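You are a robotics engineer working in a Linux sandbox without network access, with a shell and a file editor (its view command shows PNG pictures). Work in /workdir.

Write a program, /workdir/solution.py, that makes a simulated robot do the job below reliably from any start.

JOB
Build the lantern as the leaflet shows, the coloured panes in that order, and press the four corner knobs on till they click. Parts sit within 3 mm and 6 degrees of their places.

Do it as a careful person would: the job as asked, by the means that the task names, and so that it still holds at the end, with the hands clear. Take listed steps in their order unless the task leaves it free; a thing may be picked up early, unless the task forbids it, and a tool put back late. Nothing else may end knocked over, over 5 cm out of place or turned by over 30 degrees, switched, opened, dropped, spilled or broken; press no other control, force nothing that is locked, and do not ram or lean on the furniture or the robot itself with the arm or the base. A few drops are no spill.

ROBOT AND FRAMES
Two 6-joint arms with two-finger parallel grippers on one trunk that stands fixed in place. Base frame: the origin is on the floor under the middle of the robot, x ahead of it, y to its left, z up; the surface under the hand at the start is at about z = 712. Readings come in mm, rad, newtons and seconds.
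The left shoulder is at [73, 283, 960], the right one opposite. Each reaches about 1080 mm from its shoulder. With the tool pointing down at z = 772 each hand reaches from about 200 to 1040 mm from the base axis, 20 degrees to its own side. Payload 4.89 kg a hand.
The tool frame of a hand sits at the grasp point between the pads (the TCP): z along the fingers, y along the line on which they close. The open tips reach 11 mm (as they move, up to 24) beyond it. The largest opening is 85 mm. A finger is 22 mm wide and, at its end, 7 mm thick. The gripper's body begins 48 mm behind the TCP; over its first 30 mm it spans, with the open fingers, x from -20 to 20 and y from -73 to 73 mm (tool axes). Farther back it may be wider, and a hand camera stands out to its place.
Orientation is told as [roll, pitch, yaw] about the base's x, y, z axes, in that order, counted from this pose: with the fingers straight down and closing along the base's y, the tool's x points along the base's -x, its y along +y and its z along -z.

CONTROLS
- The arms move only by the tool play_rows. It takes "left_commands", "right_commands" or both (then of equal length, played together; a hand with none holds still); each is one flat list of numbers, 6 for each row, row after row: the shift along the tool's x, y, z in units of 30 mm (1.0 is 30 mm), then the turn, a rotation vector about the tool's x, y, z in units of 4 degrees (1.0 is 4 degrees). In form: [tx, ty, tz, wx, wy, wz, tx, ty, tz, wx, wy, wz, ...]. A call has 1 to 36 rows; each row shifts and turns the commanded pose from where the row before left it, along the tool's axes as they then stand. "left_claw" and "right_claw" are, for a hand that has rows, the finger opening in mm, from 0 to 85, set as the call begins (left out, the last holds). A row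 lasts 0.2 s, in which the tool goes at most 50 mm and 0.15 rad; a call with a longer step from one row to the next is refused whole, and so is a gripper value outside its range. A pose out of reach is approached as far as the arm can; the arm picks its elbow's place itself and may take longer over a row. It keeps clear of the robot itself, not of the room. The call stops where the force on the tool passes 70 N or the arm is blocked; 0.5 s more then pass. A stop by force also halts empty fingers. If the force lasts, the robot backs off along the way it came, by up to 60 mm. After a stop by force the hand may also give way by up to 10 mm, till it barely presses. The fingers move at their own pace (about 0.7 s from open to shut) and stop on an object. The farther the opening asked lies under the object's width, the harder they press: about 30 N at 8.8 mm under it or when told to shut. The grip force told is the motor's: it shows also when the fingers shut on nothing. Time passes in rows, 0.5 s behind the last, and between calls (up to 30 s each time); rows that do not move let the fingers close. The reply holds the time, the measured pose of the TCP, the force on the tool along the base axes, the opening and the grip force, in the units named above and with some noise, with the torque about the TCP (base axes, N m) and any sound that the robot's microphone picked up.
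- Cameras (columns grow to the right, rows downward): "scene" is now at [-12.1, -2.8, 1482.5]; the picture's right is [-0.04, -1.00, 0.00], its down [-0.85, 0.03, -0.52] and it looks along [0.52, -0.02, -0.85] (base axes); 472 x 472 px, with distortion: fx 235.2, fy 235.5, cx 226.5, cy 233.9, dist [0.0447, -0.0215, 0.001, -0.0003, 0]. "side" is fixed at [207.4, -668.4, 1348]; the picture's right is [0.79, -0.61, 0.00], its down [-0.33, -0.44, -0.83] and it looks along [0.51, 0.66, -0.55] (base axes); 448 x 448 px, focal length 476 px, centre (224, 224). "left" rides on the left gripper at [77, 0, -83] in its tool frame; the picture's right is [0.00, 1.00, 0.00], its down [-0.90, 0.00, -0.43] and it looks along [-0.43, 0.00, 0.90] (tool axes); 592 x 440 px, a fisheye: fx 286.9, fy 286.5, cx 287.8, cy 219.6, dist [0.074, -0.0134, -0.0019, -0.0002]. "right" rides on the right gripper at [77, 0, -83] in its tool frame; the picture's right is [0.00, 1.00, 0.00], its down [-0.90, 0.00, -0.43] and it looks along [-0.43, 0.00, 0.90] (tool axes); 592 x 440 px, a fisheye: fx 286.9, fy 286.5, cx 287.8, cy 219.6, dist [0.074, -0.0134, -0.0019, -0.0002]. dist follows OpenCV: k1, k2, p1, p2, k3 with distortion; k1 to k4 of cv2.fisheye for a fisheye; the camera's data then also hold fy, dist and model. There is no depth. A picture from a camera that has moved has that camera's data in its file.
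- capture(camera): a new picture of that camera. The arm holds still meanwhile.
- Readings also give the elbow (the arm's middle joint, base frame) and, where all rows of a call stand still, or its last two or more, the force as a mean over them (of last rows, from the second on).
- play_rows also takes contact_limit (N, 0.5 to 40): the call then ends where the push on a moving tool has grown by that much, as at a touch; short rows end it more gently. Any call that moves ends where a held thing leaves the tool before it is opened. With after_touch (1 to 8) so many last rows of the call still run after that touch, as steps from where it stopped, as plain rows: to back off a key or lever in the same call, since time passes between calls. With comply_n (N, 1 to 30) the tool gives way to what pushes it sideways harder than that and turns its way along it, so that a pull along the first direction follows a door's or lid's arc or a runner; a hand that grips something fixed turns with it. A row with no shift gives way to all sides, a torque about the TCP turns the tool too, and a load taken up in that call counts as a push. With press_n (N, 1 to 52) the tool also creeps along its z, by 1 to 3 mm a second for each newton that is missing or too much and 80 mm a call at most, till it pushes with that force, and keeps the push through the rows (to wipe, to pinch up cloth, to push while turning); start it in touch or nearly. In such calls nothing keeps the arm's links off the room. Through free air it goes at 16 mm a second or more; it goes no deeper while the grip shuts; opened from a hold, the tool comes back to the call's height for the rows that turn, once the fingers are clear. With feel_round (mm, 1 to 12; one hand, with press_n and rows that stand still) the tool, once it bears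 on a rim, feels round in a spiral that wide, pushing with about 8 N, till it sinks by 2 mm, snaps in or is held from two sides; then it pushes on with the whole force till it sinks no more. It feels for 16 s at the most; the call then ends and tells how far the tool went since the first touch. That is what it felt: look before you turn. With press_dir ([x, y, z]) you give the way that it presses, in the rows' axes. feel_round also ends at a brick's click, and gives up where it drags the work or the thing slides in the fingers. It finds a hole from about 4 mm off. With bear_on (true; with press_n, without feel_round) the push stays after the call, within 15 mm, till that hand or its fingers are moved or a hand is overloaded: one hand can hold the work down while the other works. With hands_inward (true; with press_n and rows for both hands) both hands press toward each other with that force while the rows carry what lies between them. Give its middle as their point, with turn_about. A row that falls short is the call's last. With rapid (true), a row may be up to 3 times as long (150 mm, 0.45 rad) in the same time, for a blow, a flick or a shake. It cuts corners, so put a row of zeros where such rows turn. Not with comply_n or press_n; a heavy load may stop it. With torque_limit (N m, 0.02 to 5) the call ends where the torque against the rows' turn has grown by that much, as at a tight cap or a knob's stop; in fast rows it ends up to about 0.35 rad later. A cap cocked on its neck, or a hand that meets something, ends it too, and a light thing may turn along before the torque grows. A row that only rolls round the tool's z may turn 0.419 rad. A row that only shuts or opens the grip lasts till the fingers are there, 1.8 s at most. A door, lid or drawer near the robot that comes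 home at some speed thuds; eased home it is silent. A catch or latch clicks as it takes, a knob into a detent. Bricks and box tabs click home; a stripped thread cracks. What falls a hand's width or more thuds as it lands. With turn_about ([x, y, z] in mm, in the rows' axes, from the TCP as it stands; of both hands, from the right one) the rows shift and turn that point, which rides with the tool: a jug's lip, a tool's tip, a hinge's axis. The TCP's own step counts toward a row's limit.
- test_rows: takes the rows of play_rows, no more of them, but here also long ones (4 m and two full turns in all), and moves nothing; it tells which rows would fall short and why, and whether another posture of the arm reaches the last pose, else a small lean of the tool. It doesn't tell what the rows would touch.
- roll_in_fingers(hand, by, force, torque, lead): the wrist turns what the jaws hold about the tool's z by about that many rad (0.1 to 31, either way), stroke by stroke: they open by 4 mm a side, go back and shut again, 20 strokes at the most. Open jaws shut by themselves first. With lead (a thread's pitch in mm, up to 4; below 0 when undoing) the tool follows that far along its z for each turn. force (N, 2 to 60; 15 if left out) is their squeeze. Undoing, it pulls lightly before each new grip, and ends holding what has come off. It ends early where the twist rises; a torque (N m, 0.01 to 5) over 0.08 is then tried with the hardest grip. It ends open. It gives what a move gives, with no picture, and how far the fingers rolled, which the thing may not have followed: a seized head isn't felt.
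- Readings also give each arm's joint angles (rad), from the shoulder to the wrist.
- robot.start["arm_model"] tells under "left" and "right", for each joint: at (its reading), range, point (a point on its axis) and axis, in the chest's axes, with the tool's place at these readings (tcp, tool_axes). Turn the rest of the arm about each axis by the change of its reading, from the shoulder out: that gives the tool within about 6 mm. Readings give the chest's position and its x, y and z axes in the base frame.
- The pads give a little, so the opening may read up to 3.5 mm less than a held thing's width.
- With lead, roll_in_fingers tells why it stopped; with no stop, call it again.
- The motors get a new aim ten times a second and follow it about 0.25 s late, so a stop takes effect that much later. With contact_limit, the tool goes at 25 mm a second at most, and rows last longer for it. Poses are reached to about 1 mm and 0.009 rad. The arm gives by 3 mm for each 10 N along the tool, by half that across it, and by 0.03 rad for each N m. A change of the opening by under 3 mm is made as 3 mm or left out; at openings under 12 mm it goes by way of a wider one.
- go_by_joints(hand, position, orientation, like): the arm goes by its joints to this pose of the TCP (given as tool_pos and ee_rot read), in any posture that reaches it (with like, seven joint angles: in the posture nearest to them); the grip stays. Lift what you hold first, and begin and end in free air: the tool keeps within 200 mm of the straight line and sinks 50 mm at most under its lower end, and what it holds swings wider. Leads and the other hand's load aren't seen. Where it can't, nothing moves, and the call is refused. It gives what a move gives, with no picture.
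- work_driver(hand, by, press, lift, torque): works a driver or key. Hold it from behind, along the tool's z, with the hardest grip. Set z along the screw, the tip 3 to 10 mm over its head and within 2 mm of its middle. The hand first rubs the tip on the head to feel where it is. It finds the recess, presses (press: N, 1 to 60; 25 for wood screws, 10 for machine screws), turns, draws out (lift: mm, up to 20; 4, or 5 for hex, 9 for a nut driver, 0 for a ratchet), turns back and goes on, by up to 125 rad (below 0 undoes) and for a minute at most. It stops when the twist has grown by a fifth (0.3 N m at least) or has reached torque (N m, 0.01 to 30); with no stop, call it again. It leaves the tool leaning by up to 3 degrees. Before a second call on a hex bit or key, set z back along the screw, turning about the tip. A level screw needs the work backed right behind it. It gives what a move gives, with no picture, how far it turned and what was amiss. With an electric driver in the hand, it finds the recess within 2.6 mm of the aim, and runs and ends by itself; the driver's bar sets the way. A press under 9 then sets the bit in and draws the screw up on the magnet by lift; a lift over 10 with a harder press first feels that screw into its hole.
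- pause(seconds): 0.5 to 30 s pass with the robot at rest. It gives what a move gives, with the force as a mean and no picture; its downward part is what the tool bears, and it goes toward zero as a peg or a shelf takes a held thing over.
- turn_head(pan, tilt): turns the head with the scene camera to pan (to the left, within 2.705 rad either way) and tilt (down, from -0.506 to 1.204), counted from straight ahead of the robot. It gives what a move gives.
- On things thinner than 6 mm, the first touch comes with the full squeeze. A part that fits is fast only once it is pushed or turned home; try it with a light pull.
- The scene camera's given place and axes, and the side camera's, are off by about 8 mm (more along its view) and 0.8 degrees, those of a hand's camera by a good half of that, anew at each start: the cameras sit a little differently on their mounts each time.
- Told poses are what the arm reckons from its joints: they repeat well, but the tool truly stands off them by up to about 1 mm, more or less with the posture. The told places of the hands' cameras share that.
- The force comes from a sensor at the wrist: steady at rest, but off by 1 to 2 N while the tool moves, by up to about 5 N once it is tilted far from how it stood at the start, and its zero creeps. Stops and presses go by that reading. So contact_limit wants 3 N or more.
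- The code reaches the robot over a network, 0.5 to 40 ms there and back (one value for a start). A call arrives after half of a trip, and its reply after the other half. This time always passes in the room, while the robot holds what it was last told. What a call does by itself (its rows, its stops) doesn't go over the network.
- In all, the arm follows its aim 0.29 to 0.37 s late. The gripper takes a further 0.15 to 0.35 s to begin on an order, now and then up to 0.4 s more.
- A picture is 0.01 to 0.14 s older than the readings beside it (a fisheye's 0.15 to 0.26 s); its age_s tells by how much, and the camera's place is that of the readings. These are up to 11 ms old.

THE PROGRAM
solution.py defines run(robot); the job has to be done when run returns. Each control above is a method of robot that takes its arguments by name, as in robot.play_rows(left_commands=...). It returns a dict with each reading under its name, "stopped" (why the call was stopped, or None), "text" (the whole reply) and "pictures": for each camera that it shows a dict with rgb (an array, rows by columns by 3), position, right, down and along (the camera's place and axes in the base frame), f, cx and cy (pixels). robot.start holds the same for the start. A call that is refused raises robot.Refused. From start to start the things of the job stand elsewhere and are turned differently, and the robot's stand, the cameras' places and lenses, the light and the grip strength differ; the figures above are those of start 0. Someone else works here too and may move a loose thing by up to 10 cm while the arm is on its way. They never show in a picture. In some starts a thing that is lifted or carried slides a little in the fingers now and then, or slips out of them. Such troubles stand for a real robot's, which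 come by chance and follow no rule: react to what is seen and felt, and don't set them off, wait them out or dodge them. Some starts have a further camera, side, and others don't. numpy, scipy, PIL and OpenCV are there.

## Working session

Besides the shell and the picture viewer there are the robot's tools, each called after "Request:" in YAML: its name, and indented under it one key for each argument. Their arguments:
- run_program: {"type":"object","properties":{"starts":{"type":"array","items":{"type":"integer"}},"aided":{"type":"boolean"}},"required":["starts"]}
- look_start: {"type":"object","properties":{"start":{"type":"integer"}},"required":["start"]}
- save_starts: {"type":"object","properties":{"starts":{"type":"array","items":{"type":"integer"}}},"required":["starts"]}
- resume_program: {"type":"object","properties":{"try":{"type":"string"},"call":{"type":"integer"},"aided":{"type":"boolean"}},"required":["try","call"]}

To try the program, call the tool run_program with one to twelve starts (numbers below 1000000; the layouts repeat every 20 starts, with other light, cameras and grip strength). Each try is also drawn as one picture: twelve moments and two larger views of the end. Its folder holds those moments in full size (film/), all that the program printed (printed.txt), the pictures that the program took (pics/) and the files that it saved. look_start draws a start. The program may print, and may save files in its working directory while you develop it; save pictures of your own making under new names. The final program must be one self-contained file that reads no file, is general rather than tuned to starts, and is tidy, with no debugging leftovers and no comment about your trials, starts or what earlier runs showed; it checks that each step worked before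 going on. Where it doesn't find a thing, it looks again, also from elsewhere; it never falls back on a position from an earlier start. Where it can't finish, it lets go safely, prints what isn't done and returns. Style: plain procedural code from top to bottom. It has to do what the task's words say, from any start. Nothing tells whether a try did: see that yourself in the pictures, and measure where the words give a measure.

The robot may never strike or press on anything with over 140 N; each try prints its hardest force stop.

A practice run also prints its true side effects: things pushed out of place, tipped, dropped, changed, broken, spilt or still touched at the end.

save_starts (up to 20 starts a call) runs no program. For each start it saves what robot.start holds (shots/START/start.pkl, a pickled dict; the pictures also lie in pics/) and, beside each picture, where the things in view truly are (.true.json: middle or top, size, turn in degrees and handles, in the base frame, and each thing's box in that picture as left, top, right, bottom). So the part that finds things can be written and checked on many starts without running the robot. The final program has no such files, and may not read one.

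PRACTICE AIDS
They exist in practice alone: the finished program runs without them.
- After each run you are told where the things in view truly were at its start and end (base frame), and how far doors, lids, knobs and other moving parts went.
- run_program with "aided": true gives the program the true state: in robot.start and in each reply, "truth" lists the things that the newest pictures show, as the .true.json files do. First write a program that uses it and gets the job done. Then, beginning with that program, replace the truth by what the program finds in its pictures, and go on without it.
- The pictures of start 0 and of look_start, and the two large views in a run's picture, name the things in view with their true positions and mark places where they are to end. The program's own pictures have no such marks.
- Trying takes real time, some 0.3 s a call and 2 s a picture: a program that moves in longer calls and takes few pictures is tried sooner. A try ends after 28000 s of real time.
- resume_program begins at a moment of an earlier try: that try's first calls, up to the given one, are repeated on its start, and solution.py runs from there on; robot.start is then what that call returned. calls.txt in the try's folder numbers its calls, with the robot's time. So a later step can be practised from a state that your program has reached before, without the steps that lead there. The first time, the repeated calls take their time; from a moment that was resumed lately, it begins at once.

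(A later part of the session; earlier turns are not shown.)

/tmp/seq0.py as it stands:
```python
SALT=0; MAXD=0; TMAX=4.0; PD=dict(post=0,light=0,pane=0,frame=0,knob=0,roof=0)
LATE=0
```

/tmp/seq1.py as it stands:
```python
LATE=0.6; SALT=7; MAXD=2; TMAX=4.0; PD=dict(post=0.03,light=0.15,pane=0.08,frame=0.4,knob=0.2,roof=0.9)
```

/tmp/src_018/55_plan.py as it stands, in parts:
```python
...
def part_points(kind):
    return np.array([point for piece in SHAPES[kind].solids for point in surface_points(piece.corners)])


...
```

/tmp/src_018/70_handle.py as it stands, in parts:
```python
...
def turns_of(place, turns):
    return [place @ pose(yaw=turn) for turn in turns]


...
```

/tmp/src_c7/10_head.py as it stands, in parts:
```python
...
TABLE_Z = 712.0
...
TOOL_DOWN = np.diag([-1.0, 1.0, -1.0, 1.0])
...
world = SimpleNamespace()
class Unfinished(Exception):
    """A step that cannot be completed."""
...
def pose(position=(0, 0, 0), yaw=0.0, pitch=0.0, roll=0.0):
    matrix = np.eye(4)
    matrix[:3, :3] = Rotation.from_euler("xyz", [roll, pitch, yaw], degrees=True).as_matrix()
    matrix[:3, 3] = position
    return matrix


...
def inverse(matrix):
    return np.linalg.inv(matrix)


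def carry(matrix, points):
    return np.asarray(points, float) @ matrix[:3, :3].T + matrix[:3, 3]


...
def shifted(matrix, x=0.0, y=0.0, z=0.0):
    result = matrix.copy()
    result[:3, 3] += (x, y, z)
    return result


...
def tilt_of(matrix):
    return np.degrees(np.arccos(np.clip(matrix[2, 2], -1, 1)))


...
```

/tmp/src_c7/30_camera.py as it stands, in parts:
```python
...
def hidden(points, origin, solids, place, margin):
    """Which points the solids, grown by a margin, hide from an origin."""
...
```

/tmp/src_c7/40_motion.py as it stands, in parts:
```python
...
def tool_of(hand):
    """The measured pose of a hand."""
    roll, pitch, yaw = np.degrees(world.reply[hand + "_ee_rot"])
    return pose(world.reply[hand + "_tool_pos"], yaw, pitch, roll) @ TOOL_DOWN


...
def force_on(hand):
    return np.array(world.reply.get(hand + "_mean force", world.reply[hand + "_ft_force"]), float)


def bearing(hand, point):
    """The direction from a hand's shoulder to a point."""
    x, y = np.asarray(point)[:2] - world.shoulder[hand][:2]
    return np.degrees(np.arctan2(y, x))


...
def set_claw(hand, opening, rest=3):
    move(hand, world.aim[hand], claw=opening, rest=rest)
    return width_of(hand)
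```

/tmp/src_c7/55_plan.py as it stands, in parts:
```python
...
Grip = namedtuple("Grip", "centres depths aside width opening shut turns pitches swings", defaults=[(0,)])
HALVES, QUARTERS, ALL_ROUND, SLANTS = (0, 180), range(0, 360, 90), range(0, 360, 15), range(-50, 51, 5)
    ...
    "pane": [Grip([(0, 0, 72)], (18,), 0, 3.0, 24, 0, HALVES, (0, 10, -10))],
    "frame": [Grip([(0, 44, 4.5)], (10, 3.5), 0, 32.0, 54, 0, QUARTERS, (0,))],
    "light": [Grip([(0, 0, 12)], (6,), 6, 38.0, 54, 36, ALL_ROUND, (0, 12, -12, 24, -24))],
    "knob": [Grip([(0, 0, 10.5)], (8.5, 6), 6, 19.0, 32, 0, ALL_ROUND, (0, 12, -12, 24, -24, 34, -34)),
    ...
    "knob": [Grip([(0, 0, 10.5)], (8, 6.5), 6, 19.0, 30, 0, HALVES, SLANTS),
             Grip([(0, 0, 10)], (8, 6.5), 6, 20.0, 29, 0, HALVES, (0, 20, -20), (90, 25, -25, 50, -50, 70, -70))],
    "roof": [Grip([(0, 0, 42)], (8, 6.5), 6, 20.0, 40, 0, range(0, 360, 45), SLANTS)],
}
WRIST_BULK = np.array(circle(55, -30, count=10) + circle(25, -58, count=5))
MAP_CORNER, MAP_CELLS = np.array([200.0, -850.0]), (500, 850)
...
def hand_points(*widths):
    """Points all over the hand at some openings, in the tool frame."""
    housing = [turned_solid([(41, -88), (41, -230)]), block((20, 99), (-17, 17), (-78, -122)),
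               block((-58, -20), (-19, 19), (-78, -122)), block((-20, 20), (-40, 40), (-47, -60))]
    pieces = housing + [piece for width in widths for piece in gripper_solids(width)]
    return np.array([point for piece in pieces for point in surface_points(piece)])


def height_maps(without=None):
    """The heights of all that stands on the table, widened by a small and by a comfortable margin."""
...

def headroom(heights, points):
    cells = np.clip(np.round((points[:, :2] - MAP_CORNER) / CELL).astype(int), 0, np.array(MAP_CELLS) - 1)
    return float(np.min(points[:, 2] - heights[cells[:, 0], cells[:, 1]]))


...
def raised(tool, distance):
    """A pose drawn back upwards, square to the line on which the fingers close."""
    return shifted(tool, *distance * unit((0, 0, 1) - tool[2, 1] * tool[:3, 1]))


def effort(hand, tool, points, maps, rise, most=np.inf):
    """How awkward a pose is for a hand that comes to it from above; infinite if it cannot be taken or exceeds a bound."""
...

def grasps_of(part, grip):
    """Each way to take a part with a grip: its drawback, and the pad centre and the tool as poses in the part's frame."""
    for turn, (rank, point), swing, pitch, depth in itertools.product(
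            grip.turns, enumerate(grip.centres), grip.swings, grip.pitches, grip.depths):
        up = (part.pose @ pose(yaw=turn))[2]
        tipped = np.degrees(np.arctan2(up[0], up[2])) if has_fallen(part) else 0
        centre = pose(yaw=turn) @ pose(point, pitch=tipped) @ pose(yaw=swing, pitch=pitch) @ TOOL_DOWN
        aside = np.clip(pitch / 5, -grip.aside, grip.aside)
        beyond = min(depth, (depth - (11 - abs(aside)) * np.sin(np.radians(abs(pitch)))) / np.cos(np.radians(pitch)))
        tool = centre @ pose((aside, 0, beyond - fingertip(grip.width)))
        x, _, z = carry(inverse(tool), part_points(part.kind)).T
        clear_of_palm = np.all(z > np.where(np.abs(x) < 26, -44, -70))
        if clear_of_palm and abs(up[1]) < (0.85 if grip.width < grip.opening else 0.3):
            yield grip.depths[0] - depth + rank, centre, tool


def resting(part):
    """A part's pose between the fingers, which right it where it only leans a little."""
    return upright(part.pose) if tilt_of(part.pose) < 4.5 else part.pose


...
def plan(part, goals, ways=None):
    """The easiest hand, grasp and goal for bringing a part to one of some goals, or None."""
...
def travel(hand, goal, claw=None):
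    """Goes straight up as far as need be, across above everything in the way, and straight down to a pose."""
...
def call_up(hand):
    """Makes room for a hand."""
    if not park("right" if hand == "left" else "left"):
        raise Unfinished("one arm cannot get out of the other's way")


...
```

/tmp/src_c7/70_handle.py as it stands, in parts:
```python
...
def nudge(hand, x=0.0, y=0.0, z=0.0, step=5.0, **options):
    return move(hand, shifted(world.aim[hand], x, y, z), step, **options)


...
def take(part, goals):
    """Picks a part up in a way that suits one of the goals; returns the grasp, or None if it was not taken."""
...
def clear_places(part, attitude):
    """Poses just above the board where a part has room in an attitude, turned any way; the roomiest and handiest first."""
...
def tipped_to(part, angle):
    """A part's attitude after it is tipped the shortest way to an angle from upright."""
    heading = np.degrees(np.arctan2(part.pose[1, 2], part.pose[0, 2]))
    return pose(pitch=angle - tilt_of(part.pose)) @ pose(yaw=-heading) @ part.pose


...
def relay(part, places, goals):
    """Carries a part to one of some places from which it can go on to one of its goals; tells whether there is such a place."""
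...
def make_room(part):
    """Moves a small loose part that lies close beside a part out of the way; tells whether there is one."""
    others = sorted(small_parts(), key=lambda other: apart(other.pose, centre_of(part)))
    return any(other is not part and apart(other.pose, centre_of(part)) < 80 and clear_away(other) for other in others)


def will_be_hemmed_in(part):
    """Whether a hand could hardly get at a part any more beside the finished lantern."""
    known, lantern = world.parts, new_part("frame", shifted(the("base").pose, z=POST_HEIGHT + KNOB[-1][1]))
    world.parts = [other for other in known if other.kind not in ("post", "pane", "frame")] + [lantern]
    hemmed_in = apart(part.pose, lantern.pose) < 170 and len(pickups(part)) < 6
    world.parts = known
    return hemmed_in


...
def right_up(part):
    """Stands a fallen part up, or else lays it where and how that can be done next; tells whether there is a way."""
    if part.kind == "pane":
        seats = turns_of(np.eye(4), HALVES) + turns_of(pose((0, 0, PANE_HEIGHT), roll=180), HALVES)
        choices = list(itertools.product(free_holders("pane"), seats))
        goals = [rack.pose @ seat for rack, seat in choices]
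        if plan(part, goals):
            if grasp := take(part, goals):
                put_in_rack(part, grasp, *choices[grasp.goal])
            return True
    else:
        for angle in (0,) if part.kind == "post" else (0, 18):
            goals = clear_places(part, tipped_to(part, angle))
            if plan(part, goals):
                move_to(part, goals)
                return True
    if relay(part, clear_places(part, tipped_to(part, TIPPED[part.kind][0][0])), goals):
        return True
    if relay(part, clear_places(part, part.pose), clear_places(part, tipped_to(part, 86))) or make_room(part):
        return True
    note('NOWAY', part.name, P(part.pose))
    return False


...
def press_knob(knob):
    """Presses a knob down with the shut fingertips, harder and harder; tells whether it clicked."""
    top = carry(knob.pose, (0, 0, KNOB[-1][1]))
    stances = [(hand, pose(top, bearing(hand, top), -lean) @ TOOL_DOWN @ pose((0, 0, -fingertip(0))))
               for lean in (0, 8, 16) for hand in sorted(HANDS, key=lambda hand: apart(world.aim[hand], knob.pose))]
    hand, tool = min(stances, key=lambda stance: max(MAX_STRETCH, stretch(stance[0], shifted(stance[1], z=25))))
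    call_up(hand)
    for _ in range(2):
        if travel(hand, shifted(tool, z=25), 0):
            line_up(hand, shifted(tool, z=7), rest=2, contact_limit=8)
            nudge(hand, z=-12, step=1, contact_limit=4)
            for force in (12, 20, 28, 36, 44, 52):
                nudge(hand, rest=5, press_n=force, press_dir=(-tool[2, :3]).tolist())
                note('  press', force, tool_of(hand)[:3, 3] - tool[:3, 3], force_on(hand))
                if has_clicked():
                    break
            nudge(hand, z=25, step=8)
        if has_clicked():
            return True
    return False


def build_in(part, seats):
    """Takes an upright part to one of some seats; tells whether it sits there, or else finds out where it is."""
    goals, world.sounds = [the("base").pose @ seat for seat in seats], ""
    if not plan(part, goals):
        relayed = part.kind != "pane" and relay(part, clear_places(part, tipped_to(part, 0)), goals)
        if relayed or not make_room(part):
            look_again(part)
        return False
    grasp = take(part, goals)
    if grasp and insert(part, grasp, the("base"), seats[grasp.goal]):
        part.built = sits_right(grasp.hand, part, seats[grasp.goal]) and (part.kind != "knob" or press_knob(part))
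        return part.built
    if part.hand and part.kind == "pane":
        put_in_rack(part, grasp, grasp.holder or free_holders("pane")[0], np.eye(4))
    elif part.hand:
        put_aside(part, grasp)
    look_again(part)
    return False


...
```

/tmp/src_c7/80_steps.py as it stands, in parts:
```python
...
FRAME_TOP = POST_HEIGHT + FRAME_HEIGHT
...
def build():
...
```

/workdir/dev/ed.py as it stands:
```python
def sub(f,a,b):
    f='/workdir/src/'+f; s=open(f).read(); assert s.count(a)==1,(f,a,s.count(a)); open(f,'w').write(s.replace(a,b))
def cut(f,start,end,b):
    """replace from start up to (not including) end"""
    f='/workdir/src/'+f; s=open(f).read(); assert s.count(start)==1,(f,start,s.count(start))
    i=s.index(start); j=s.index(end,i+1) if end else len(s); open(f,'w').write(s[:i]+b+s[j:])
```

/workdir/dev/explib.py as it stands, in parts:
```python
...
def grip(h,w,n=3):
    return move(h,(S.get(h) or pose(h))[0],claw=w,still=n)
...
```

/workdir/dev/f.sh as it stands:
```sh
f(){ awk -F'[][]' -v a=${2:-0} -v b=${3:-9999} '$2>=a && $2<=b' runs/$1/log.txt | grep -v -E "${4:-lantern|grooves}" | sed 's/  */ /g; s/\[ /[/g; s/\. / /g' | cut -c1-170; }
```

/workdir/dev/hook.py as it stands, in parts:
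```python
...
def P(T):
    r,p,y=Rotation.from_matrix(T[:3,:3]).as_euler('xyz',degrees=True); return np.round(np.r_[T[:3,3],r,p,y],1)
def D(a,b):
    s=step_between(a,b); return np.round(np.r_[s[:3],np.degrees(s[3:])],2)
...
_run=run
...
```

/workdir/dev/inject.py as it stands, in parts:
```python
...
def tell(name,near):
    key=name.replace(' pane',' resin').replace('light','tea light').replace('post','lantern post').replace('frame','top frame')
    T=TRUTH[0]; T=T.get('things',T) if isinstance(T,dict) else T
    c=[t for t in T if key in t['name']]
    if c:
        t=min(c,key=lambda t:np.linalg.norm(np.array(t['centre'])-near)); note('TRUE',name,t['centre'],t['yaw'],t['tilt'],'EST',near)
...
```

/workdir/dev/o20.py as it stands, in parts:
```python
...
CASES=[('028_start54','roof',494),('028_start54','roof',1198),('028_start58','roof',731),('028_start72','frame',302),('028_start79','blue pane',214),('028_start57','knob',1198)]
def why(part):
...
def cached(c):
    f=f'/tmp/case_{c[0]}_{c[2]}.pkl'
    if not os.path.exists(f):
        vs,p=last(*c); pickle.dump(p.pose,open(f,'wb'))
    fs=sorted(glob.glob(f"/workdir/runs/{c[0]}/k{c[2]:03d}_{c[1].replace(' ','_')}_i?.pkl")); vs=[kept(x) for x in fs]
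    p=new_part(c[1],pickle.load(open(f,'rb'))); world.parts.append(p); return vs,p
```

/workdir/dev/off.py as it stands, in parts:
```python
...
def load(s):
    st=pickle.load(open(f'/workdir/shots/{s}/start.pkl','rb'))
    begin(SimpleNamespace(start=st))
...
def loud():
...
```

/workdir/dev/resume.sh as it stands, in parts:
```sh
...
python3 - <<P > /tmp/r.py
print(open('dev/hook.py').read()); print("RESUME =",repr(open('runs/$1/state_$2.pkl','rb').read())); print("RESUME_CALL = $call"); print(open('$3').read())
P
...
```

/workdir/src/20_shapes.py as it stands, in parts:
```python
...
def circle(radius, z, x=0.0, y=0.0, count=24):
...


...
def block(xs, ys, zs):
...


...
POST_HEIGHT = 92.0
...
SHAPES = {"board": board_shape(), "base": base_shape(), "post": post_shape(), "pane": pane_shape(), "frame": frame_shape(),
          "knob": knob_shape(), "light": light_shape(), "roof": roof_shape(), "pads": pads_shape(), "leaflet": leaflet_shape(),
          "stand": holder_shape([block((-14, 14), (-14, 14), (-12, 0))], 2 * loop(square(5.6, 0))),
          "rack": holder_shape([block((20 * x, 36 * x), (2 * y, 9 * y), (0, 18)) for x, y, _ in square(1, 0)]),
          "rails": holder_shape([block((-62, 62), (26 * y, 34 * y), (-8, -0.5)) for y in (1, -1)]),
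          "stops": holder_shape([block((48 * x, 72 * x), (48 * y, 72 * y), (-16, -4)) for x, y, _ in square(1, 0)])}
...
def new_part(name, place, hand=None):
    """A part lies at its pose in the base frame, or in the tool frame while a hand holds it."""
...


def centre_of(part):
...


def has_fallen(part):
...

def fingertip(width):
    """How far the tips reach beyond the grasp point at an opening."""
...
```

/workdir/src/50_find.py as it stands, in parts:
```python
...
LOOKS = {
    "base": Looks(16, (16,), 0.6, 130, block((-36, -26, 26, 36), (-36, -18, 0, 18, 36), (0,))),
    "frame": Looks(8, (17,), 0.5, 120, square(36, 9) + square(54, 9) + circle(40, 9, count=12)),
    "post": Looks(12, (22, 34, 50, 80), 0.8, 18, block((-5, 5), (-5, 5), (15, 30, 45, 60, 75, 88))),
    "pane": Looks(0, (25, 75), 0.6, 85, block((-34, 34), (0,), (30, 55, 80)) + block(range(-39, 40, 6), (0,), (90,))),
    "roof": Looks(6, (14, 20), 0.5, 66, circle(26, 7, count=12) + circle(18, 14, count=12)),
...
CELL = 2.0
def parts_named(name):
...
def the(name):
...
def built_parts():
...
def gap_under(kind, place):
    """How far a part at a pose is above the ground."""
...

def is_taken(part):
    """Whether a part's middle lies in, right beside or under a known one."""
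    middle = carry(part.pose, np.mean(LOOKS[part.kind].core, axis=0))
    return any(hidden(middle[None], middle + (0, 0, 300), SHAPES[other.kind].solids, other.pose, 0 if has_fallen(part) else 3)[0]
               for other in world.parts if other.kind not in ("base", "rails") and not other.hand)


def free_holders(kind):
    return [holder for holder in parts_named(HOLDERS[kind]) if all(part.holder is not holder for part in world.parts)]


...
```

```bash
cd /workdir; cat > /tmp/e2.py <<'E'
exec(open('/workdir/dev/ed.py').read())
cut('50_find.py','def is_taken(part):','def free_holders','''def depth_in(part, other):
    """How deep a part reaches into another."""
    points = carry(inverse(other.pose) @ part.pose, part_points(part.kind))
    return max(-np.min(np.max(points @ piece.planes[:, :3].T + piece.planes[:, 3], axis=1)) for piece in SHAPES[other.kind].solids)


def is_taken(part):
    """Whether a part's middle lies in, right beside or under a known one, or a fallen part would pass through the lantern."""
    if has_fallen(part) and any(max(depth_in(part, other), depth_in(other, part)) > 4.2 for other in built_parts()):
        return True
    middle = carry(part.pose, np.mean(LOOKS[part.kind].core, axis=0))
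    return any(hidden(middle[None], middle + (0, 0, 300), SHAPES[other.kind].solids, other.pose, 0 if has_fallen(part) else 3)[0]
               for other in world.parts if other.kind not in ("base", "rails") and not other.hand)


''')
sub('55_plan.py','''    "frame": [Grip([(0, 44, 4.5)], (10, 3.5), 0, 32.0, 54, 0, QUARTERS, (0,))],
''','''    "frame": [Grip([(0, 44, 4.5)], (10, 3.5), 0, 32.0, 54, 0, QUARTERS, (0,)),
              Grip(block((13, -13), (44,), (4.5,)), (7, 3.5), 0, 32.0, 48, 0, QUARTERS, (0, 12, -12, 24, -24, 36, -36))],
''')
sub('55_plan.py','''(90, 25, -25, 50, -50, 70, -70))],
    "roof": [Grip([(0, 0, 42)], (8, 6.5), 6, 20.0, 40, 0, range(0, 360, 45), SLANTS)],
''','''(90, 25, -25, 50, -50, 70, -70)),
             Grip([(0, 0, 10)], (8, 5), 6, 20.0, 27, 0, HALVES, (0, 12, -12, 24, -24, 36, -36), range(-90, 90, 15))],
    "roof": [Grip([(0, 0, 42)], (8, 6.5), 6, 20.0, 40, 0, range(0, 360, 45), SLANTS),
             Grip(block((0, 16, -16), (0,), (1,)), (14, 6), 0, 66.0, 78, 0, QUARTERS, SLANTS)],
''')
sub('55_plan.py','''        if clear_of_palm and abs(up[1]) < (0.85 if grip.width < grip.opening else 0.3):
''','''        if clear_of_palm and abs(up[1]) < (0.85 if grip.width < grip.opening else 0.3) and comes_down_freely(part, grip, tool):
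''')
sub('55_plan.py','''def grasps_of(part, grip):
''','''def comes_down_freely(part, grip, tool):
    """Whether the open fingers pass by a leaning frame's bars on their way down to a grasp."""
    if part.kind != "frame":
        return True
    points = carry(part.pose @ tool, hand_points(grip.opening))
    return not hidden(points, raised(part.pose @ tool, 1e4)[:3, 3], SHAPES[part.kind].solids, part.pose, 1.5).any()


def grasps_of(part, grip):
''')
sub('70_handle.py','for angle in (0,) if part.kind == "post" else (0, 18):','for angle in {"post": (0,), "roof": (0, 18, 35)}.get(part.kind, (0, 18)):')
E
python3 /tmp/e2.py; rm /tmp/case_*; cat > /tmp/a2.py <<'E'
exec(open('/workdir/dev/o20.py').read()); loud()
def move_to(part,places):
    g=plan(part,places); print('  MOVE',g.hand,round(g.cost),g.grip.width,P(resting(part)@g.tool@TOOL_DOWN),'->',P(places[g.goal]@g.tool@TOOL_DOWN),round(tilt_of(places[g.goal])))
def look_again(p): pass
for c in [('028_start54','roof',483),('028_start54','roof',530),('028_start44','roof',617),('028_start58','roof',832),CASES[3],('028_start57','frame',308),CASES[5]]:
    note=lambda *a:0
    vs,p=cached(c); print(c,'gap',gap_under(p.kind,p.pose)); why(p); t=time.time(); loud()
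    if has_fallen(p): print(right_up(p),time.time()-t)
    else:
        goals=[the('base').pose@s for s in turns_of(pose((0,0,FRAME_TOP if p.kind=='roof' else POST_HEIGHT)),QUARTERS)]
        if plan(p,goals): move_to(p,goals)
        else: print('noplan')
E
timeout 570 python3 -u /tmp/a2.py 2>&1 | cut -c1-220
```

```text
('028_start54', 'roof', 483) gap -0.20594790738380198
roof {'yaw': 8, 'ok': 38, 'reach': 2} [(35.4, 'left', array([602.57, -95.75, 896.67,   0.32,  25.52,   7.06])), (35.4, 'right', array([602.57, -95.75, 896.67,   0.32,  25.52,   7.06]))]
  MOVE right 6 20.0 [602.57 -95.75 896.67   0.32  25.52   7.06] -> [605.81 -50.73 883.27  -0.06  -0.02  -0.06] 0
('028_start54', 'roof', 530) gap -0.10087360832994818
roof {'reach': 56, 'clash': 250, 'yaw': 158} [(-6.4, 'left', array([ 584.49, -219.91,  748.42,   -0.15,  -15.  ,   24.48])), (-6.4, 'right', array([ 584.49, -219.91,  748.42,   -0.15,  -15.  ,   24.48]))]
roof {'yaw': 252, 'ok': 207, 'other': 2, 'clash': 42, 'reach': 1} [(33.2, 'left', array([ 551.18, -234.97,  776.43,   -0.18,  -35.  ,   24.54])), (33.2, 'right', array([ 551.18, -234.97,  776.43,   -0.18,  -35.  ,   24.5
  MOVE right 24 66.0 [ 560.06 -231.    753.33   -0.23   50.     24.26] -> [513.98 118.08 745.96  -0.08 -50.29  29.9 ] 18
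True 1.678748369216919
('028_start44', 'roof', 617) gap -0.2607758850099344
roof {'reach': 91, 'clash': 255, 'ok': 122} [(2.7, 'right', array([ 369.34, -150.7 ,  740.07,   -0.15,  -45.  ,  109.47])), (2.7, 'right', array([ 368.76, -149.06,  740.82,   -0.14,  -40.  ,  109.46]))]
roof {'reach': 129, 'ok': 314, 'clash': 60, 'other': 1} [(37.5, 'right', array([ 374.63, -165.93,  768.15,   -0.11,    5.  ,  109.36])), (37.5, 'right', array([ 374.21, -164.75,  768.9 ,   -0.11,   10.  ,  109.35]))]
  MOVE left 10 20.0 [ 362.97 -132.59  738.57    0.15  -45.    -70.74] -> [484.67 244.8  784.26   0.07  56.89 -30.06] 18
True 2.3039605617523193
('028_start58', 'roof', 832) gap -0.10604861117860764
roof {'reach': 382, 'clash': 188, 'yaw': 84, 'ok': 16, 'other': 2} [(20.5, 'left', array([759.14, -96.3 , 792.01,  -0.24,   5.  ,  -8.23])), (20.5, 'right', array([759.14, -96.3 , 792.01,  -0.24,   5.  ,  -8.23]))]
roof {'reach': 429, 'clash': 317, 'yaw': 242} [(-9.9, 'left', array([747.3 , -94.8 , 743.19,  -0.24,   5.  ,  -8.23])), (-9.9, 'right', array([747.3 , -94.8 , 743.19,  -0.24,   5.  ,  -8.23]))]
  MOVE right 2 20.0 [759.01 -96.29 790.51  -0.24   5.    -8.23] -> [566.39  68.75 787.35  -0.   -32.64  29.61] 0
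True 0.9208309650421143
('028_start72', 'frame', 302) gap -1.665894734667745
frame {} []
frame {'tilt': 24, 'reach': 12, 'ok': 12} [(41.5, 'right', array([ 602.85, -207.36,  785.53,    0.33,  -32.78,   99.67])), (37.9, 'right', array([ 602.43, -205.05,  781.89,    0.33,  -32.78,   99.67]))]
  MOVE right 21 32.0 [ 602.43 -205.05  781.89    0.33  -32.78   99.67] -> [657.1  -56.52 847.89  -0.06  36.19  -0.2 ] 0
('028_start57', 'frame', 308) gap 23.918874307855162
frame {} []
frame {'tilt': 24, 'clash': 14, 'reach': 4, 'other': 2, 'ok': 4} [(63.1, 'left', array([ 644.14, -141.62,  812.83,    0.48,   32.6 , -109.29])), (63.1, 'right', array([ 644.14, -141.62,  812.83,    0.48,   32.6 , -109.29
  MOVE right 28 32.0 [ 644.19 -141.64  804.65    0.56   44.6  -109.15] -> [658.99  -6.8  847.74  -0.24 -23.92   0.14] 0
('028_start57', 'knob', 1198) gap -0.018894306479978695
knob {'clash': 114, 'reach': 54} [(-16.1, 'left', array([715.24,  40.11, 747.16,  -0.  ,  10.  ,  35.39])), (-16.1, 'right', array([715.24,  40.11, 747.16,  -0.  ,  10.  ,  35.39]))]
knob {'clash': 138, 'yaw': 24, 'reach': 6} [(-1.4, 'left', array([714.7 ,  42.77, 747.82,   0.  , -20.  , -94.61])), (-1.4, 'right', array([714.7 ,  42.77, 747.82,   0.  , -20.  , -94.61]))]
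knob {'clash': 472, 'reach': 70, 'yaw': 112, 'ok': 18} [(4.4, 'left', array([713.66,  47.75, 748.78,   0.  , -36.  , -84.61])), (4.4, 'right', array([713.66,  47.75, 748.78,   0.  , -36.  , -84.61]))]
relay knob [489.25  99.02 733.54   0.01  86.     0.01]
  MOVE left 40 20.0 [715.21  44.09 749.38   0.   -24.   -99.61] -> [495.98  95.76 756.4    0.02 -23.98  44.99] 86
True 2.657156467437744
```

```bash
cd /workdir; for d in runs/0[12]*; do [ -f $d/log.txt ] && n=$(grep -c NOWAY $d/log.txt) && [ $n -gt 0 ] && echo "$d $(grep NOWAY $d/log.txt | awk '{print $3}' | sort | uniq -c | tr -s ' \n' ' ') $(grep -c 'MARK roof' $d/log.txt)"; done; echo; cat runs/0[12]*/log.txt | grep DROPPED | awk '{print $3}' | sort | uniq -c | tr -s ' \n' ' '; cat dev/droptest.py | head -60
```

```text
runs/019_start1  1 blue  0
runs/020_start12  5 knob 5 post  0
runs/020_start13  1 post  0
runs/020_start16  5 knob  0
runs/020_start2  5 light  0
runs/020_start5  5 green  0
runs/020_start7  5 knob  0
runs/028_start54  7 roof  0
runs/028_start57  23 knob  0
runs/028_start58  18 roof  0
runs/028_start79  19 blue  0

 11 blue 17 frame 6 green 13 knob 14 light 18 post 10 roof # dev only: lets parts fall on purpose to practise picking them up again
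TRUTH=[[]]
_look=look
def look(hand):
    o=world.robot.capture(camera=hand); TRUTH[0]=o.get('truth',TRUTH[0])
    return make_view(hand,o['pictures'][hand])
def tell(name,near):
    key=name.replace(' pane',' resin').replace('light','tea light').replace('post','lantern post')
    T=TRUTH[0]; T=T.get('things',T) if isinstance(T,dict) else T
    c=[t for t in T if key in t['name']]
    if c:
        t=min(c,key=lambda t:np.linalg.norm(np.array(t['centre'])-near)); note('TRUE',name,t['centre'],t['yaw'],t['tilt'])
def drop_test(name,rng):
    part=[p for p in parts_named(name) if not p.built]; part=part[rng.integers(len(part))]
    if not has_fallen(part):
        grasp=take(part,[shifted(upright(part.pose),z=100)])
        if not grasp: note('SKIP',name); return
        up=rng.uniform(0,100); nudge(grasp.hand,z=up,step=25)
        if up>50 and part.kind not in('post','pane') or up>85:
            d=unit(the('base').pose[:3,3]-world.aim[grasp.hand][:3,3])*rng.uniform(0,60)
            nudge(grasp.hand,d[0],d[1],step=25)
        tool=world.aim[grasp.hand]; far=stretch(grasp.hand,tool)>730
        move(grasp.hand,pose(rng.uniform(-25,25,3)*(1,1,0))@tool@pose(pitch=rng.uniform(-25,25)*(1+2*(part.kind not in('post','pane','frame')))*(up>30)*(not far)),10)
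        part.pose,part.hand=tool_of(grasp.hand)@part.pose,None
        set_claw(grasp.hand,70); note('DROPPED',name,up,P(part.pose)); nudge(grasp.hand,z=40,step=20)
        look_again(part)
    for _ in range(5):

        part=next((p for p in parts_named(name) if has_fallen(p)),None)
        if is_missing(name): note('RESULT missing',name); KIT[name]-=1; return
        if part is None: note('RESULT up',name); return
        mid=carry(part.pose,middle_of(part.kind)); note('EST',mid,tilt_of(part.pose)); tell(name,mid)
        way=right_up(part)
        if not way: break
        look_again(part)
    note('RESULT gave up',name)
    part=next((p for p in parts_named(name) if has_fallen(p)),None)
    if part: part.name='lost '+part.kind; KIT[name]-=1
def _run(robot):
    begin(robot); survey(); mark('survey')
    rng=np.random.default_rng(int(abs(robot.start['left_tool_pos'][0]*1000)))
    for i,name in enumerate(SEQ):
        drop_test(name,rng); mark(f'd{i}')
```

```bash
cd /workdir; cat > /tmp/e3.py <<'E'
exec(open('/workdir/dev/ed.py').read())
sub('55_plan.py','''def headroom(heights, points):
    cells = np.clip(np.round((points[:, :2] - MAP_CORNER) / CELL).astype(int), 0, np.array(MAP_CELLS) - 1)
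    return float(np.min(points[:, 2] - heights[cells[:, 0], cells[:, 1]]))
''','''def under(heights, points):
    cells = np.clip(np.round((points[:, :2] - MAP_CORNER) / CELL).astype(int), 0, np.array(MAP_CELLS) - 1)
    return heights[cells[:, 0], cells[:, 1]]


def headroom(heights, points):
    return float(np.min(points[:, 2] - under(heights, points)))
''')
sub('70_handle.py','''def will_be_hemmed_in(part):''','''def fingertips_on(point, yaw, lean):
    """The pose of a hand whose shut fingertips just touch a point from above."""
    return pose(point + (0, 0, 11 * abs(np.sin(np.radians(lean)))), yaw, -lean) @ TOOL_DOWN @ pose((0, 0, -fingertip(0)))


def ways_out(points, heights):
    """Level shifts along which nothing is in the way of a part's points, those to the least crowded places first."""
    crowding = cv2.GaussianBlur(np.minimum(heights - TABLE_Z, 110), (0, 0), 15)

    def snags(way):
        return np.sum(under(heights, points + way) > points[:, 2] + 2)

    ways = [way for length in (12, 25, 45) for way in np.array(circle(length, 0, count=16))
            if max(snags(share * way) for share in (0.25, 0.5, 0.75, 1)) <= snags(0) + 0.01 * len(points)]
    return sorted(ways, key=lambda way: under(crowding, points + way).mean() + world.random.normal(0, 2))


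def drag(part):
    """Draws a part that no grasp reaches towards more room, with the shut fingertips on its top; tells whether it can."""
    maps, points = height_maps(part), carry(part.pose, part_points(part.kind))
    spots = [(x, y, points[np.hypot(*(points[:, :2] - (x, y)).T) < 12, 2].max())
             for x, y, _ in world.random.choice(carry(part.pose, LOOKS[part.kind].core) * 0.7 + 0.3 * points.mean(axis=0), 6)]
    tools = [fingertips_on(*stance) for stance in itertools.product(np.array(spots), range(-120, 121, 30), (0, 15, -15, 30, -30))]
    for way in ways_out(points, maps[0]):
        cost, hand, index = min((sum(effort(hand, shifted(tool, *share * way), hand_points(0), maps, 50) for share in (0, 0.5, 1)), hand, index)
                                for hand in HANDS for index, tool in enumerate(tools))
        if cost < np.inf:
            note('drag', part.name, hand, way, P(tools[index] @ TOOL_DOWN))
            call_up(hand)
            if travel(hand, shifted(tools[index], z=20), 0):
                nudge(hand, z=-26, step=1.5, contact_limit=4)
                nudge(hand, *way, step=3, press_n=4, press_dir=(-tools[index][2, :3]).tolist())
                note('  dragged', D(tools[index], tool_of(hand)), force_on(hand))
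                nudge(hand, z=40, step=10)
                part.pose = shifted(part.pose, *way)
            return True
    return False


def will_be_hemmed_in(part):''')
sub('70_handle.py','''    if relay(part, clear_places(part, part.pose), clear_places(part, tipped_to(part, 86))) or make_room(part):
        return True
''','''    if relay(part, clear_places(part, part.pose), clear_places(part, tipped_to(part, 86))) or make_room(part) or drag(part):
        return True
''')
sub('70_handle.py','''        if relayed or not make_room(part):
            look_again(part)
        return False
''','''        if relayed or not make_room(part):
            if world.setbacks and not (relayed or part.holder or part.kind == "post"):
                drag(part)
            look_again(part)
        return False
''')
sub('70_handle.py','''    stances = [(hand, pose(top, bearing(hand, top), -lean) @ TOOL_DOWN @ pose((0, 0, -fingertip(0))))
''','''    stances = [(hand, pose(top, bearing(hand, top), -lean) @ TOOL_DOWN @ pose((0, 0, -fingertip(0))))
''')
E
python3 /tmp/e3.py; cat > dev/resume2.sh <<'E'
#!/bin/bash
# usage: resume2.sh run_dir kept_file_prefix [seq file] ; goes on with the build from the state in a kept view
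cd /workdir
f=$(ls runs/$1/$2*.pkl | tail -1); call=$(basename $f | sed 's/k\([0-9]*\)_.*/\1/')
python3 - <<P > /tmp/r.py
import pickle
v,st=pickle.load(open('$f','rb'))
print(open('dev/hook.py').read()); print(open('dev/inject.py').read()); print(open('${3:-/tmp/seq0.py}').read())
print("RESUME =",repr(pickle.dumps(st))); print("RESUME_CALL = int('$call')")
print('''
_install=install; SEEN=Counter()
def install(name,choose):
    SEEN[name]+=1
    if SEEN[name]>sum(p.name==name for p in built_parts()): _install(name,choose)
survey=lambda:None
begin=lambda robot:None
def resumed(): _run(world.robot)
''')
P
dev/build.sh /tmp/r.py; echo call $call
E
chmod +x dev/resume2.sh; cat > /tmp/a5.py <<'E'
exec(open('/workdir/dev/o20.py').read())
vs,p=cached(CASES[4]); loud(); call_up=lambda h:0; travel=lambda *a:False
for i in range(5): t=time.time(); print(drag(p),round(time.time()-t))
E
timeout 400 python3 -u /tmp/a5.py; dev/resume2.sh 028_start79 k214
```

```text
drag blue pane right [11.09  4.59  0.  ] [647.36 -50.9  771.32   0.     0.     0.  ]
True 1
drag blue pane left [-8.49 -8.49  0.  ] [600.72 -85.7  773.45   0.    15.   -90.  ]
True 1
drag blue pane left [ -4.59 -11.09   0.  ] [ 624.25 -111.28  757.08    0.      0.    -30.  ]
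True 1
drag blue pane right [ -4.59 -11.09   0.  ] [647.8  -58.35 769.88   0.     0.     0.  ]
True 1
drag blue pane left [ -4.59 -11.09   0.  ] [600.72 -85.7  773.45   0.    15.   -90.  ]
True 1
2126 solution.py
call 214
```

Request:
resume_program:
  try: "028_start79"
  call: 214
  aided: true

```text
start 79: the program ran to its end; ended at 1430 s after 284 calls; force stops 0; side effects: none; picture: runs/029_start79/film.png
truly, at the start (base frame, mm): grooved lantern post middle [725.0, 330.0, 778.0], turned -90.0 degrees; grooved lantern post middle [725.0, 260.0, 778.0], turned -90.0 degrees; grooved lantern post middle [650.0, 330.0, 778.0], turned 0.0 degrees; grooved lantern post middle [650.0, 260.0, 778.0], turned 0.0 degrees; red resin pane middle [729.0, -305.0, 763.0], turned -90.0 degrees; yellow resin pane middle [659.0, -170.0, 763.0], turned -90.0 degrees; green resin pane middle [729.0, -170.0, 763.0], turned -90.0 degrees; blue resin pane middle [659.0, -305.0, 763.0], turned -90.0 degrees; battery tea light middle [616.0, 122.0, 736.0], turned -55.0 degrees; lantern top frame middle [540.0, -170.0, 730.0], turned -90.0 degrees; copper lantern roof middle [497.0, -363.0, 744.0], turned 136.0 degrees; corner knob middle [685.0, 152.0, 728.0], turned -106.0 degrees; corner knob middle [423.0, -44.0, 722.0], turned 29.0 degrees; corner knob middle [746.0, 418.0, 722.0], turned 13.0 degrees; corner knob middle [462.0, 96.0, 722.0], turned 126.0 degrees; felt pen middle [963.0, 286.0, 1010.0], turned -100.0 degrees
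truly, at the end (base frame, mm): grooved lantern post middle [606.0, -41.0, 783.0], turned 179.0 degrees; grooved lantern post middle [701.0, -47.0, 782.0], turned -91.0 degrees; grooved lantern post middle [702.0, 47.0, 782.0], turned -2.0 degrees; grooved lantern post middle [609.0, 48.0, 782.0], turned 89.0 degrees; red resin pane middle [729.0, -305.0, 763.0], turned -90.0 degrees; yellow resin pane middle [658.0, -173.0, 763.0], turned -90.0 degrees; green resin pane middle [729.0, -170.0, 763.0], turned -90.0 degrees; blue resin pane middle [646.0, -89.0, 732.0], turned -158.0 degrees; battery tea light middle [655.0, -1.0, 747.0], turned -99.0 degrees; lantern top frame middle [540.0, -170.0, 730.0], turned -90.0 degrees; copper lantern roof middle [497.0, -363.0, 744.0], turned 136.0 degrees; corner knob middle [685.0, 152.0, 728.0], turned -106.0 degrees; corner knob middle [423.0, -44.0, 722.0], turned 29.0 degrees; corner knob middle [746.0, 418.0, 722.0], turned 13.0 degrees; corner knob middle [462.0, 96.0, 722.0], turned 126.0 degrees
Stopped: a blue pane would not go into its place
Not built in: 1 x frame, 1 x blue pane, 1 x green pane, 1 x yellow pane, 1 x red pane, 1 x roof, 4 x knob
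```

```bash
cd /workdir; . dev/f.sh; f 029_start79 0 9999 "lantern|grooves|stray|tilt|AGAIN|found" | head -70; ls runs | tail -3
```

```text
[214] MARK survey t 382.8 cpu 1
[214] MARK posts t 382.8 cpu 1
[214] MARK light t 382.8 cpu 1
[236] drag blue pane left [11.09 4.59 0 ] [624.2 -111.3 756.7 0 0 -30 ]
[241] dragged [-7.84 9.24 -0.23 0.23 -0 -0.49] [-1 -1.1 2.9]
[251] TRUE blue pane [641.0, -91.0, 733.0] -151.0 73 EST [640.65 -89.92 733.02]
[251] drag blue pane right [11.09 4.59 0 ] [646.1 -52.4 769 0 0 0 ]
[256] dragged [-10.83 4.28 0.41 0.23 0.17 -0.4 ] [-1.4 -1.7 3.3]
[264] TRUE blue pane [642.0, -90.0, 732.0] -153.0 74 EST [641.45 -89.41 733.03]
[264] drag blue pane left [12 0 0.] [667.2 -87.4 756.3 0 0 -90 ]
[269] dragged [-0.43 12.38 -1.01 -0.29 -0.11 -0.28] [0.3 -0.3 0.7]
[278] TRUE blue pane [642.0, -90.0, 733.0] -153.0 72 EST [641.95 -89.77 733.26]
[278] drag blue pane right [12 0 0.] [652.2 -58 768 0 0 0 ]
[282] dragged [-11.8 0.39 2.37 -0.11 0 -0.23] [-0.4 -0.5 0.5]
[290] TRUE blue pane [642.0, -90.0, 732.0] -154.0 74 EST [642.27 -89.47 732.78]
[290] drag blue pane right [11.09 4.59 0 ] [649.2 -51.9 767.4 0 0 0 ]
[294] dragged [-10.37 4.53 0 -0.17 0 -0.29] [-2.1 -1.7 3.1]
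[302] TRUE blue pane [643.0, -90.0, 732.0] -156.0 75 EST [642.8 -89.31 731.62]
[302] drag blue pane right [-0 -12 0.] [654.3 -57.8 764.8 0 0 0 ]
[307] dragged [0.26 -11.41 1.1 -0.29 -0.06 -0.4 ] [0.3 0.5 -0.6]
[315] TRUE blue pane [643.0, -90.0, 732.0] -156.0 76 EST [642.59 -89.26 732.13]
[315] drag blue pane right [11.09 4.59 0 ] [654.3 -50.2 766.8 0 0 0 ]
[320] dragged [-9.77 4.55 0.04 0 0.4 -0.4 ] [-2.8 -2.8 4.7]
[328] TRUE blue pane [643.0, -90.0, 731.0] -156.0 76 EST [643.43 -88.88 731.56]
[328] drag blue pane right [12 0 0.] [655.1 -49.7 765.8 0 0 0 ]
[333] dragged [-11.91 0.68 -0.37 -0.4 0.23 -0.51] [-1.8 -1.6 2.9]
[341] TRUE blue pane [644.0, -90.0, 731.0] -157.0 76 EST [643.53 -88.81 731.55]
[341] drag blue pane left [11.09 4.59 0 ] [622.2 -97.7 759.8 0 15 -60 ]
[347] dragged [-4.19 11.74 1.92 -0.1 -0.27 -0.07] [-4 -3.3 5.3]
[357] TRUE blue pane [644.0, -89.0, 732.0] -157.0 76 EST [643.96 -88.7 731.91]
[357] drag blue pane left [11.09 4.59 0 ] [626.3 -107.4 754 0 0 -30 ]
[363] dragged [-8.62 8.67 -1.36 -0.29 -0.51 -0.44] [-1.9 -1.3 2.8]
[373] TRUE blue pane [645.0, -89.0, 732.0] -157.0 76 EST [644.55 -88.64 731.6 ]
[373] drag blue pane right [4.59 -11.09 0 ] [649.4 -53.1 765.8 0 0 0 ]
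[378] dragged [-3 -10.21 1.39 -0.57 0.29 -0.46] [0.3 0 -0.5]
[386] TRUE blue pane [645.0, -89.0, 731.0] -157.0 76 EST [644.43 -88.34 731.88]
[386] drag blue pane right [-4.59 -11.09 0 ] [649.4 -52.8 766 0 0 0 ]
[390] dragged [4.5 -9.8 1.05 -0.57 0.29 -0.69] [-0.6 0 1 ]
[398] TRUE blue pane [644.0, -89.0, 732.0] -157.0 76 EST [644.26 -88.65 731.78]
[398] drag blue pane right [11.09 -4.59 0 ] [656.3 -57.3 764.7 0 0 0 ]
[402] dragged [-9.54 -2.39 0.89 -0.8 0.52 -0.68] [-0.7 0.8 2.2]
[410] TRUE blue pane [645.0, -89.0, 732.0] -157.0 76 EST [644.5 -88.84 731.89]
[410] drag blue pane right [4.59 -11.09 0 ] [656.5 -57.6 765 0 0 0 ]
[414] dragged [-4.25 -9.65 1.8 -0.63 0.23 -0.63] [-0.1 0.9 0.9]
[422] TRUE blue pane [645.0, -89.0, 732.0] -157.0 76 EST [644.47 -88.86 732.14]
[422] drag blue pane right [8.49 -8.49 0 ] [656.5 -49.8 767 0 0 0 ]
[426] dragged [-7.65 -7.16 1.68 -0.68 0.52 -0.8 ] [0.7 0 0.4]
[434] TRUE blue pane [645.0, -89.0, 732.0] -157.0 76 EST [644.45 -88.62 731.86]
[434] drag blue pane right [4.59 -11.09 0 ] [657.2 -49.8 766.5 0 0 0 ]
[438] dragged [-3.2 -9.88 1.73 -0.91 0.69 -0.8 ] [0 0.4 1.1]
[447] TRUE blue pane [645.0, -89.0, 732.0] -157.0 76 EST [644.45 -88.89 731.89]
[447] drag blue pane left [12 0 0.] [616.2 -82 765.4 0 15 -60 ]
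[452] dragged [-9.14 10.66 3.56 -0.11 0.01 -0.01] [-3 -1.3 2.8]
[461] TRUE blue pane [645.0, -89.0, 731.0] -157.0 76 EST [645.16 -88.56 731.75]
[461] drag blue pane right [12 0 0.] [654.2 -51.4 766.1 0 0 0 ]
[465] dragged [-11.98 0.03 0.02 -0 0.11 0.29] [-2 -0.5 1.6]
[473] TRUE blue pane [645.0, -89.0, 731.0] -158.0 76 EST [645.11 -88.49 731.86]
[473] drag blue pane right [11.09 -4.59 0 ] [657.7 -57.4 764.9 0 0 0 ]
[477] dragged [-10.92 -4.51 1.44 0 0 0 ] [-0.7 0.3 2.7]
[485] TRUE blue pane [646.0, -89.0, 732.0] -158.0 76 EST [645.64 -88.47 731.99]
[485] drag blue pane right [-0 -12 0.] [659 -49.8 766.1 0 0 0 ]
[489] dragged [-0.76 -11.9 1.05 0.11 0.11 -0.11] [0.4 -1 -0.2]
[497] TRUE blue pane [646.0, -89.0, 732.0] -158.0 76 EST [645.43 -88.28 731.71]
[497] UNFINISHED a blue pane would not go into its place
028_start72
028_start79
029_start79
```

View /workdir/runs/029_start79/film.png

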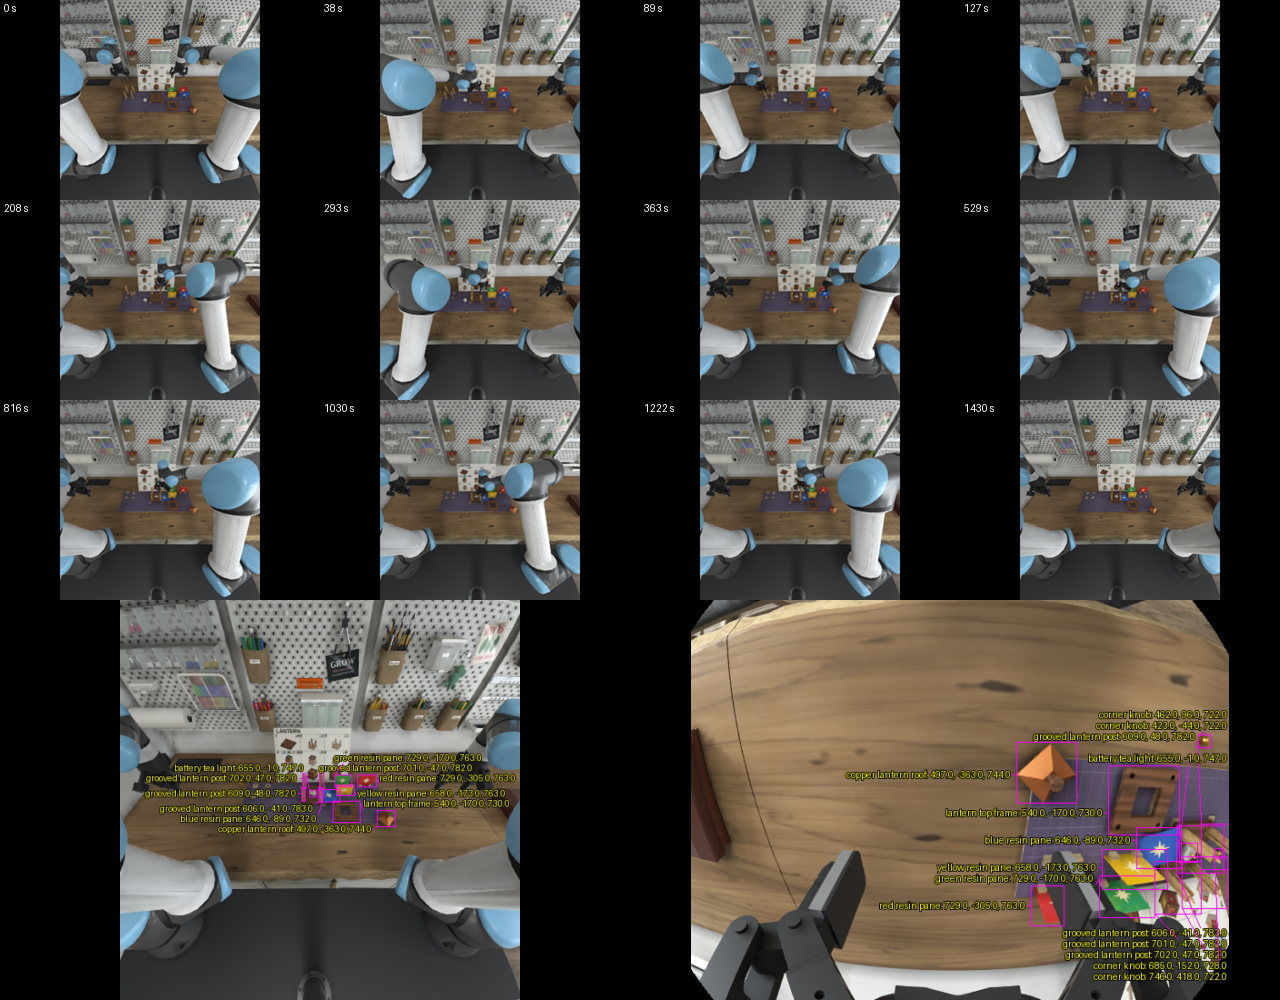

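```bash
cd /workdir; cat > /tmp/seq2.py <<'E'
SALT=0; MAXD=0; TMAX=4.0; PD=dict(post=0,light=0,pane=0,frame=0,knob=0,roof=0); LATE=0
def build():
    global nudge
    world.parts.append(new_part('blue pane',pose((661.5,-126.8,719.2),-148.7,-0.1,70.4)))
    p=the('red pane'); g=take(p,[shifted(p.pose,z=100)]); hand=g.hand
    spot=pose((520,230,727),0,0,25); travel(hand,spot@g.tool); p.pose,p.hand=tool_of(hand)@p.pose,None
    set_claw(hand,70); nudge(hand,z=90,step=20); look_again(p)
    _n=nudge
    for force in (4,4,8,8):
        def nudge(*a,**k):
            if 'press_n' in k: k['press_n']=force
            return _n(*a,**k)
        p=the('red pane'); note('FORCE',force); drag(p); look_again(p)
    for name in ('knob','roof'):
        p=min(parts_named(name),key=lambda p:abs(p.pose[1,3]-150)); tell(name,centre_of(p)[:3,3]); force=4; drag(p); look_again(p)
    raise Unfinished('test')
E
dev/resume2.sh 028_start79 k214 /tmp/seq2.py
```

```text
2140 solution.py
call 214
```

Request:
resume_program:
  try: "028_start79"
  call: 214
  aided: true

```text
start 79: the program ran to its end; ended at 684 s after 81 calls; force stops 0; side effects: none; picture: runs/030_start79/film.png
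truly, at the start (base frame, mm): grooved lantern post middle [725.0, 330.0, 778.0], turned -90.0 degrees; grooved lantern post middle [725.0, 260.0, 778.0], turned -90.0 degrees; grooved lantern post middle [650.0, 330.0, 778.0], turned 0.0 degrees; grooved lantern post middle [650.0, 260.0, 778.0], turned 0.0 degrees; red resin pane middle [729.0, -305.0, 763.0], turned -90.0 degrees; yellow resin pane middle [659.0, -170.0, 763.0], turned -90.0 degrees; green resin pane middle [729.0, -170.0, 763.0], turned -90.0 degrees; blue resin pane middle [659.0, -305.0, 763.0], turned -90.0 degrees; battery tea light middle [616.0, 122.0, 736.0], turned -55.0 degrees; lantern top frame middle [540.0, -170.0, 730.0], turned -90.0 degrees; copper lantern roof middle [497.0, -363.0, 744.0], turned 136.0 degrees; corner knob middle [685.0, 152.0, 728.0], turned -106.0 degrees; corner knob middle [423.0, -44.0, 722.0], turned 29.0 degrees; corner knob middle [746.0, 418.0, 722.0], turned 13.0 degrees; corner knob middle [462.0, 96.0, 722.0], turned 126.0 degrees; felt pen middle [963.0, 286.0, 1010.0], turned -100.0 degrees
truly, at the end (base frame, mm): grooved lantern post middle [607.0, -44.0, 783.0], turned -179.0 degrees; grooved lantern post middle [701.0, -47.0, 782.0], turned -90.0 degrees; grooved lantern post middle [701.0, 47.0, 782.0], turned 0.0 degrees; grooved lantern post middle [607.0, 47.0, 783.0], turned 90.0 degrees; red resin pane middle [585.0, 137.0, 719.0], turned -175.0 degrees; yellow resin pane middle [658.0, -170.0, 763.0], turned -90.0 degrees; green resin pane middle [730.0, -170.0, 763.0], turned -90.0 degrees; blue resin pane middle [640.0, -91.0, 734.0], turned -150.0 degrees; battery tea light middle [655.0, -1.0, 747.0], turned -101.0 degrees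; lantern top frame middle [540.0, -170.0, 730.0], turned -90.0 degrees; copper lantern roof middle [497.0, -365.0, 744.0], turned 132.0 degrees; corner knob middle [685.0, 152.0, 728.0], turned -102.0 degrees; corner knob middle [423.0, -44.0, 722.0], turned 29.0 degrees; corner knob middle [746.0, 418.0, 722.0], turned 13.0 degrees; corner knob middle [462.0, 96.0, 722.0], turned 126.0 degrees
truly, parts that move: middle desk unit top drawer slides from 0 (shut) to 313 (open) mm: 0 at the start, 0 to 0 on the way, 0 at the end
Stopped: test
Not built in: 1 x frame, 1 x blue pane, 1 x green pane, 1 x yellow pane, 1 x red pane, 1 x roof, 4 x knob
```

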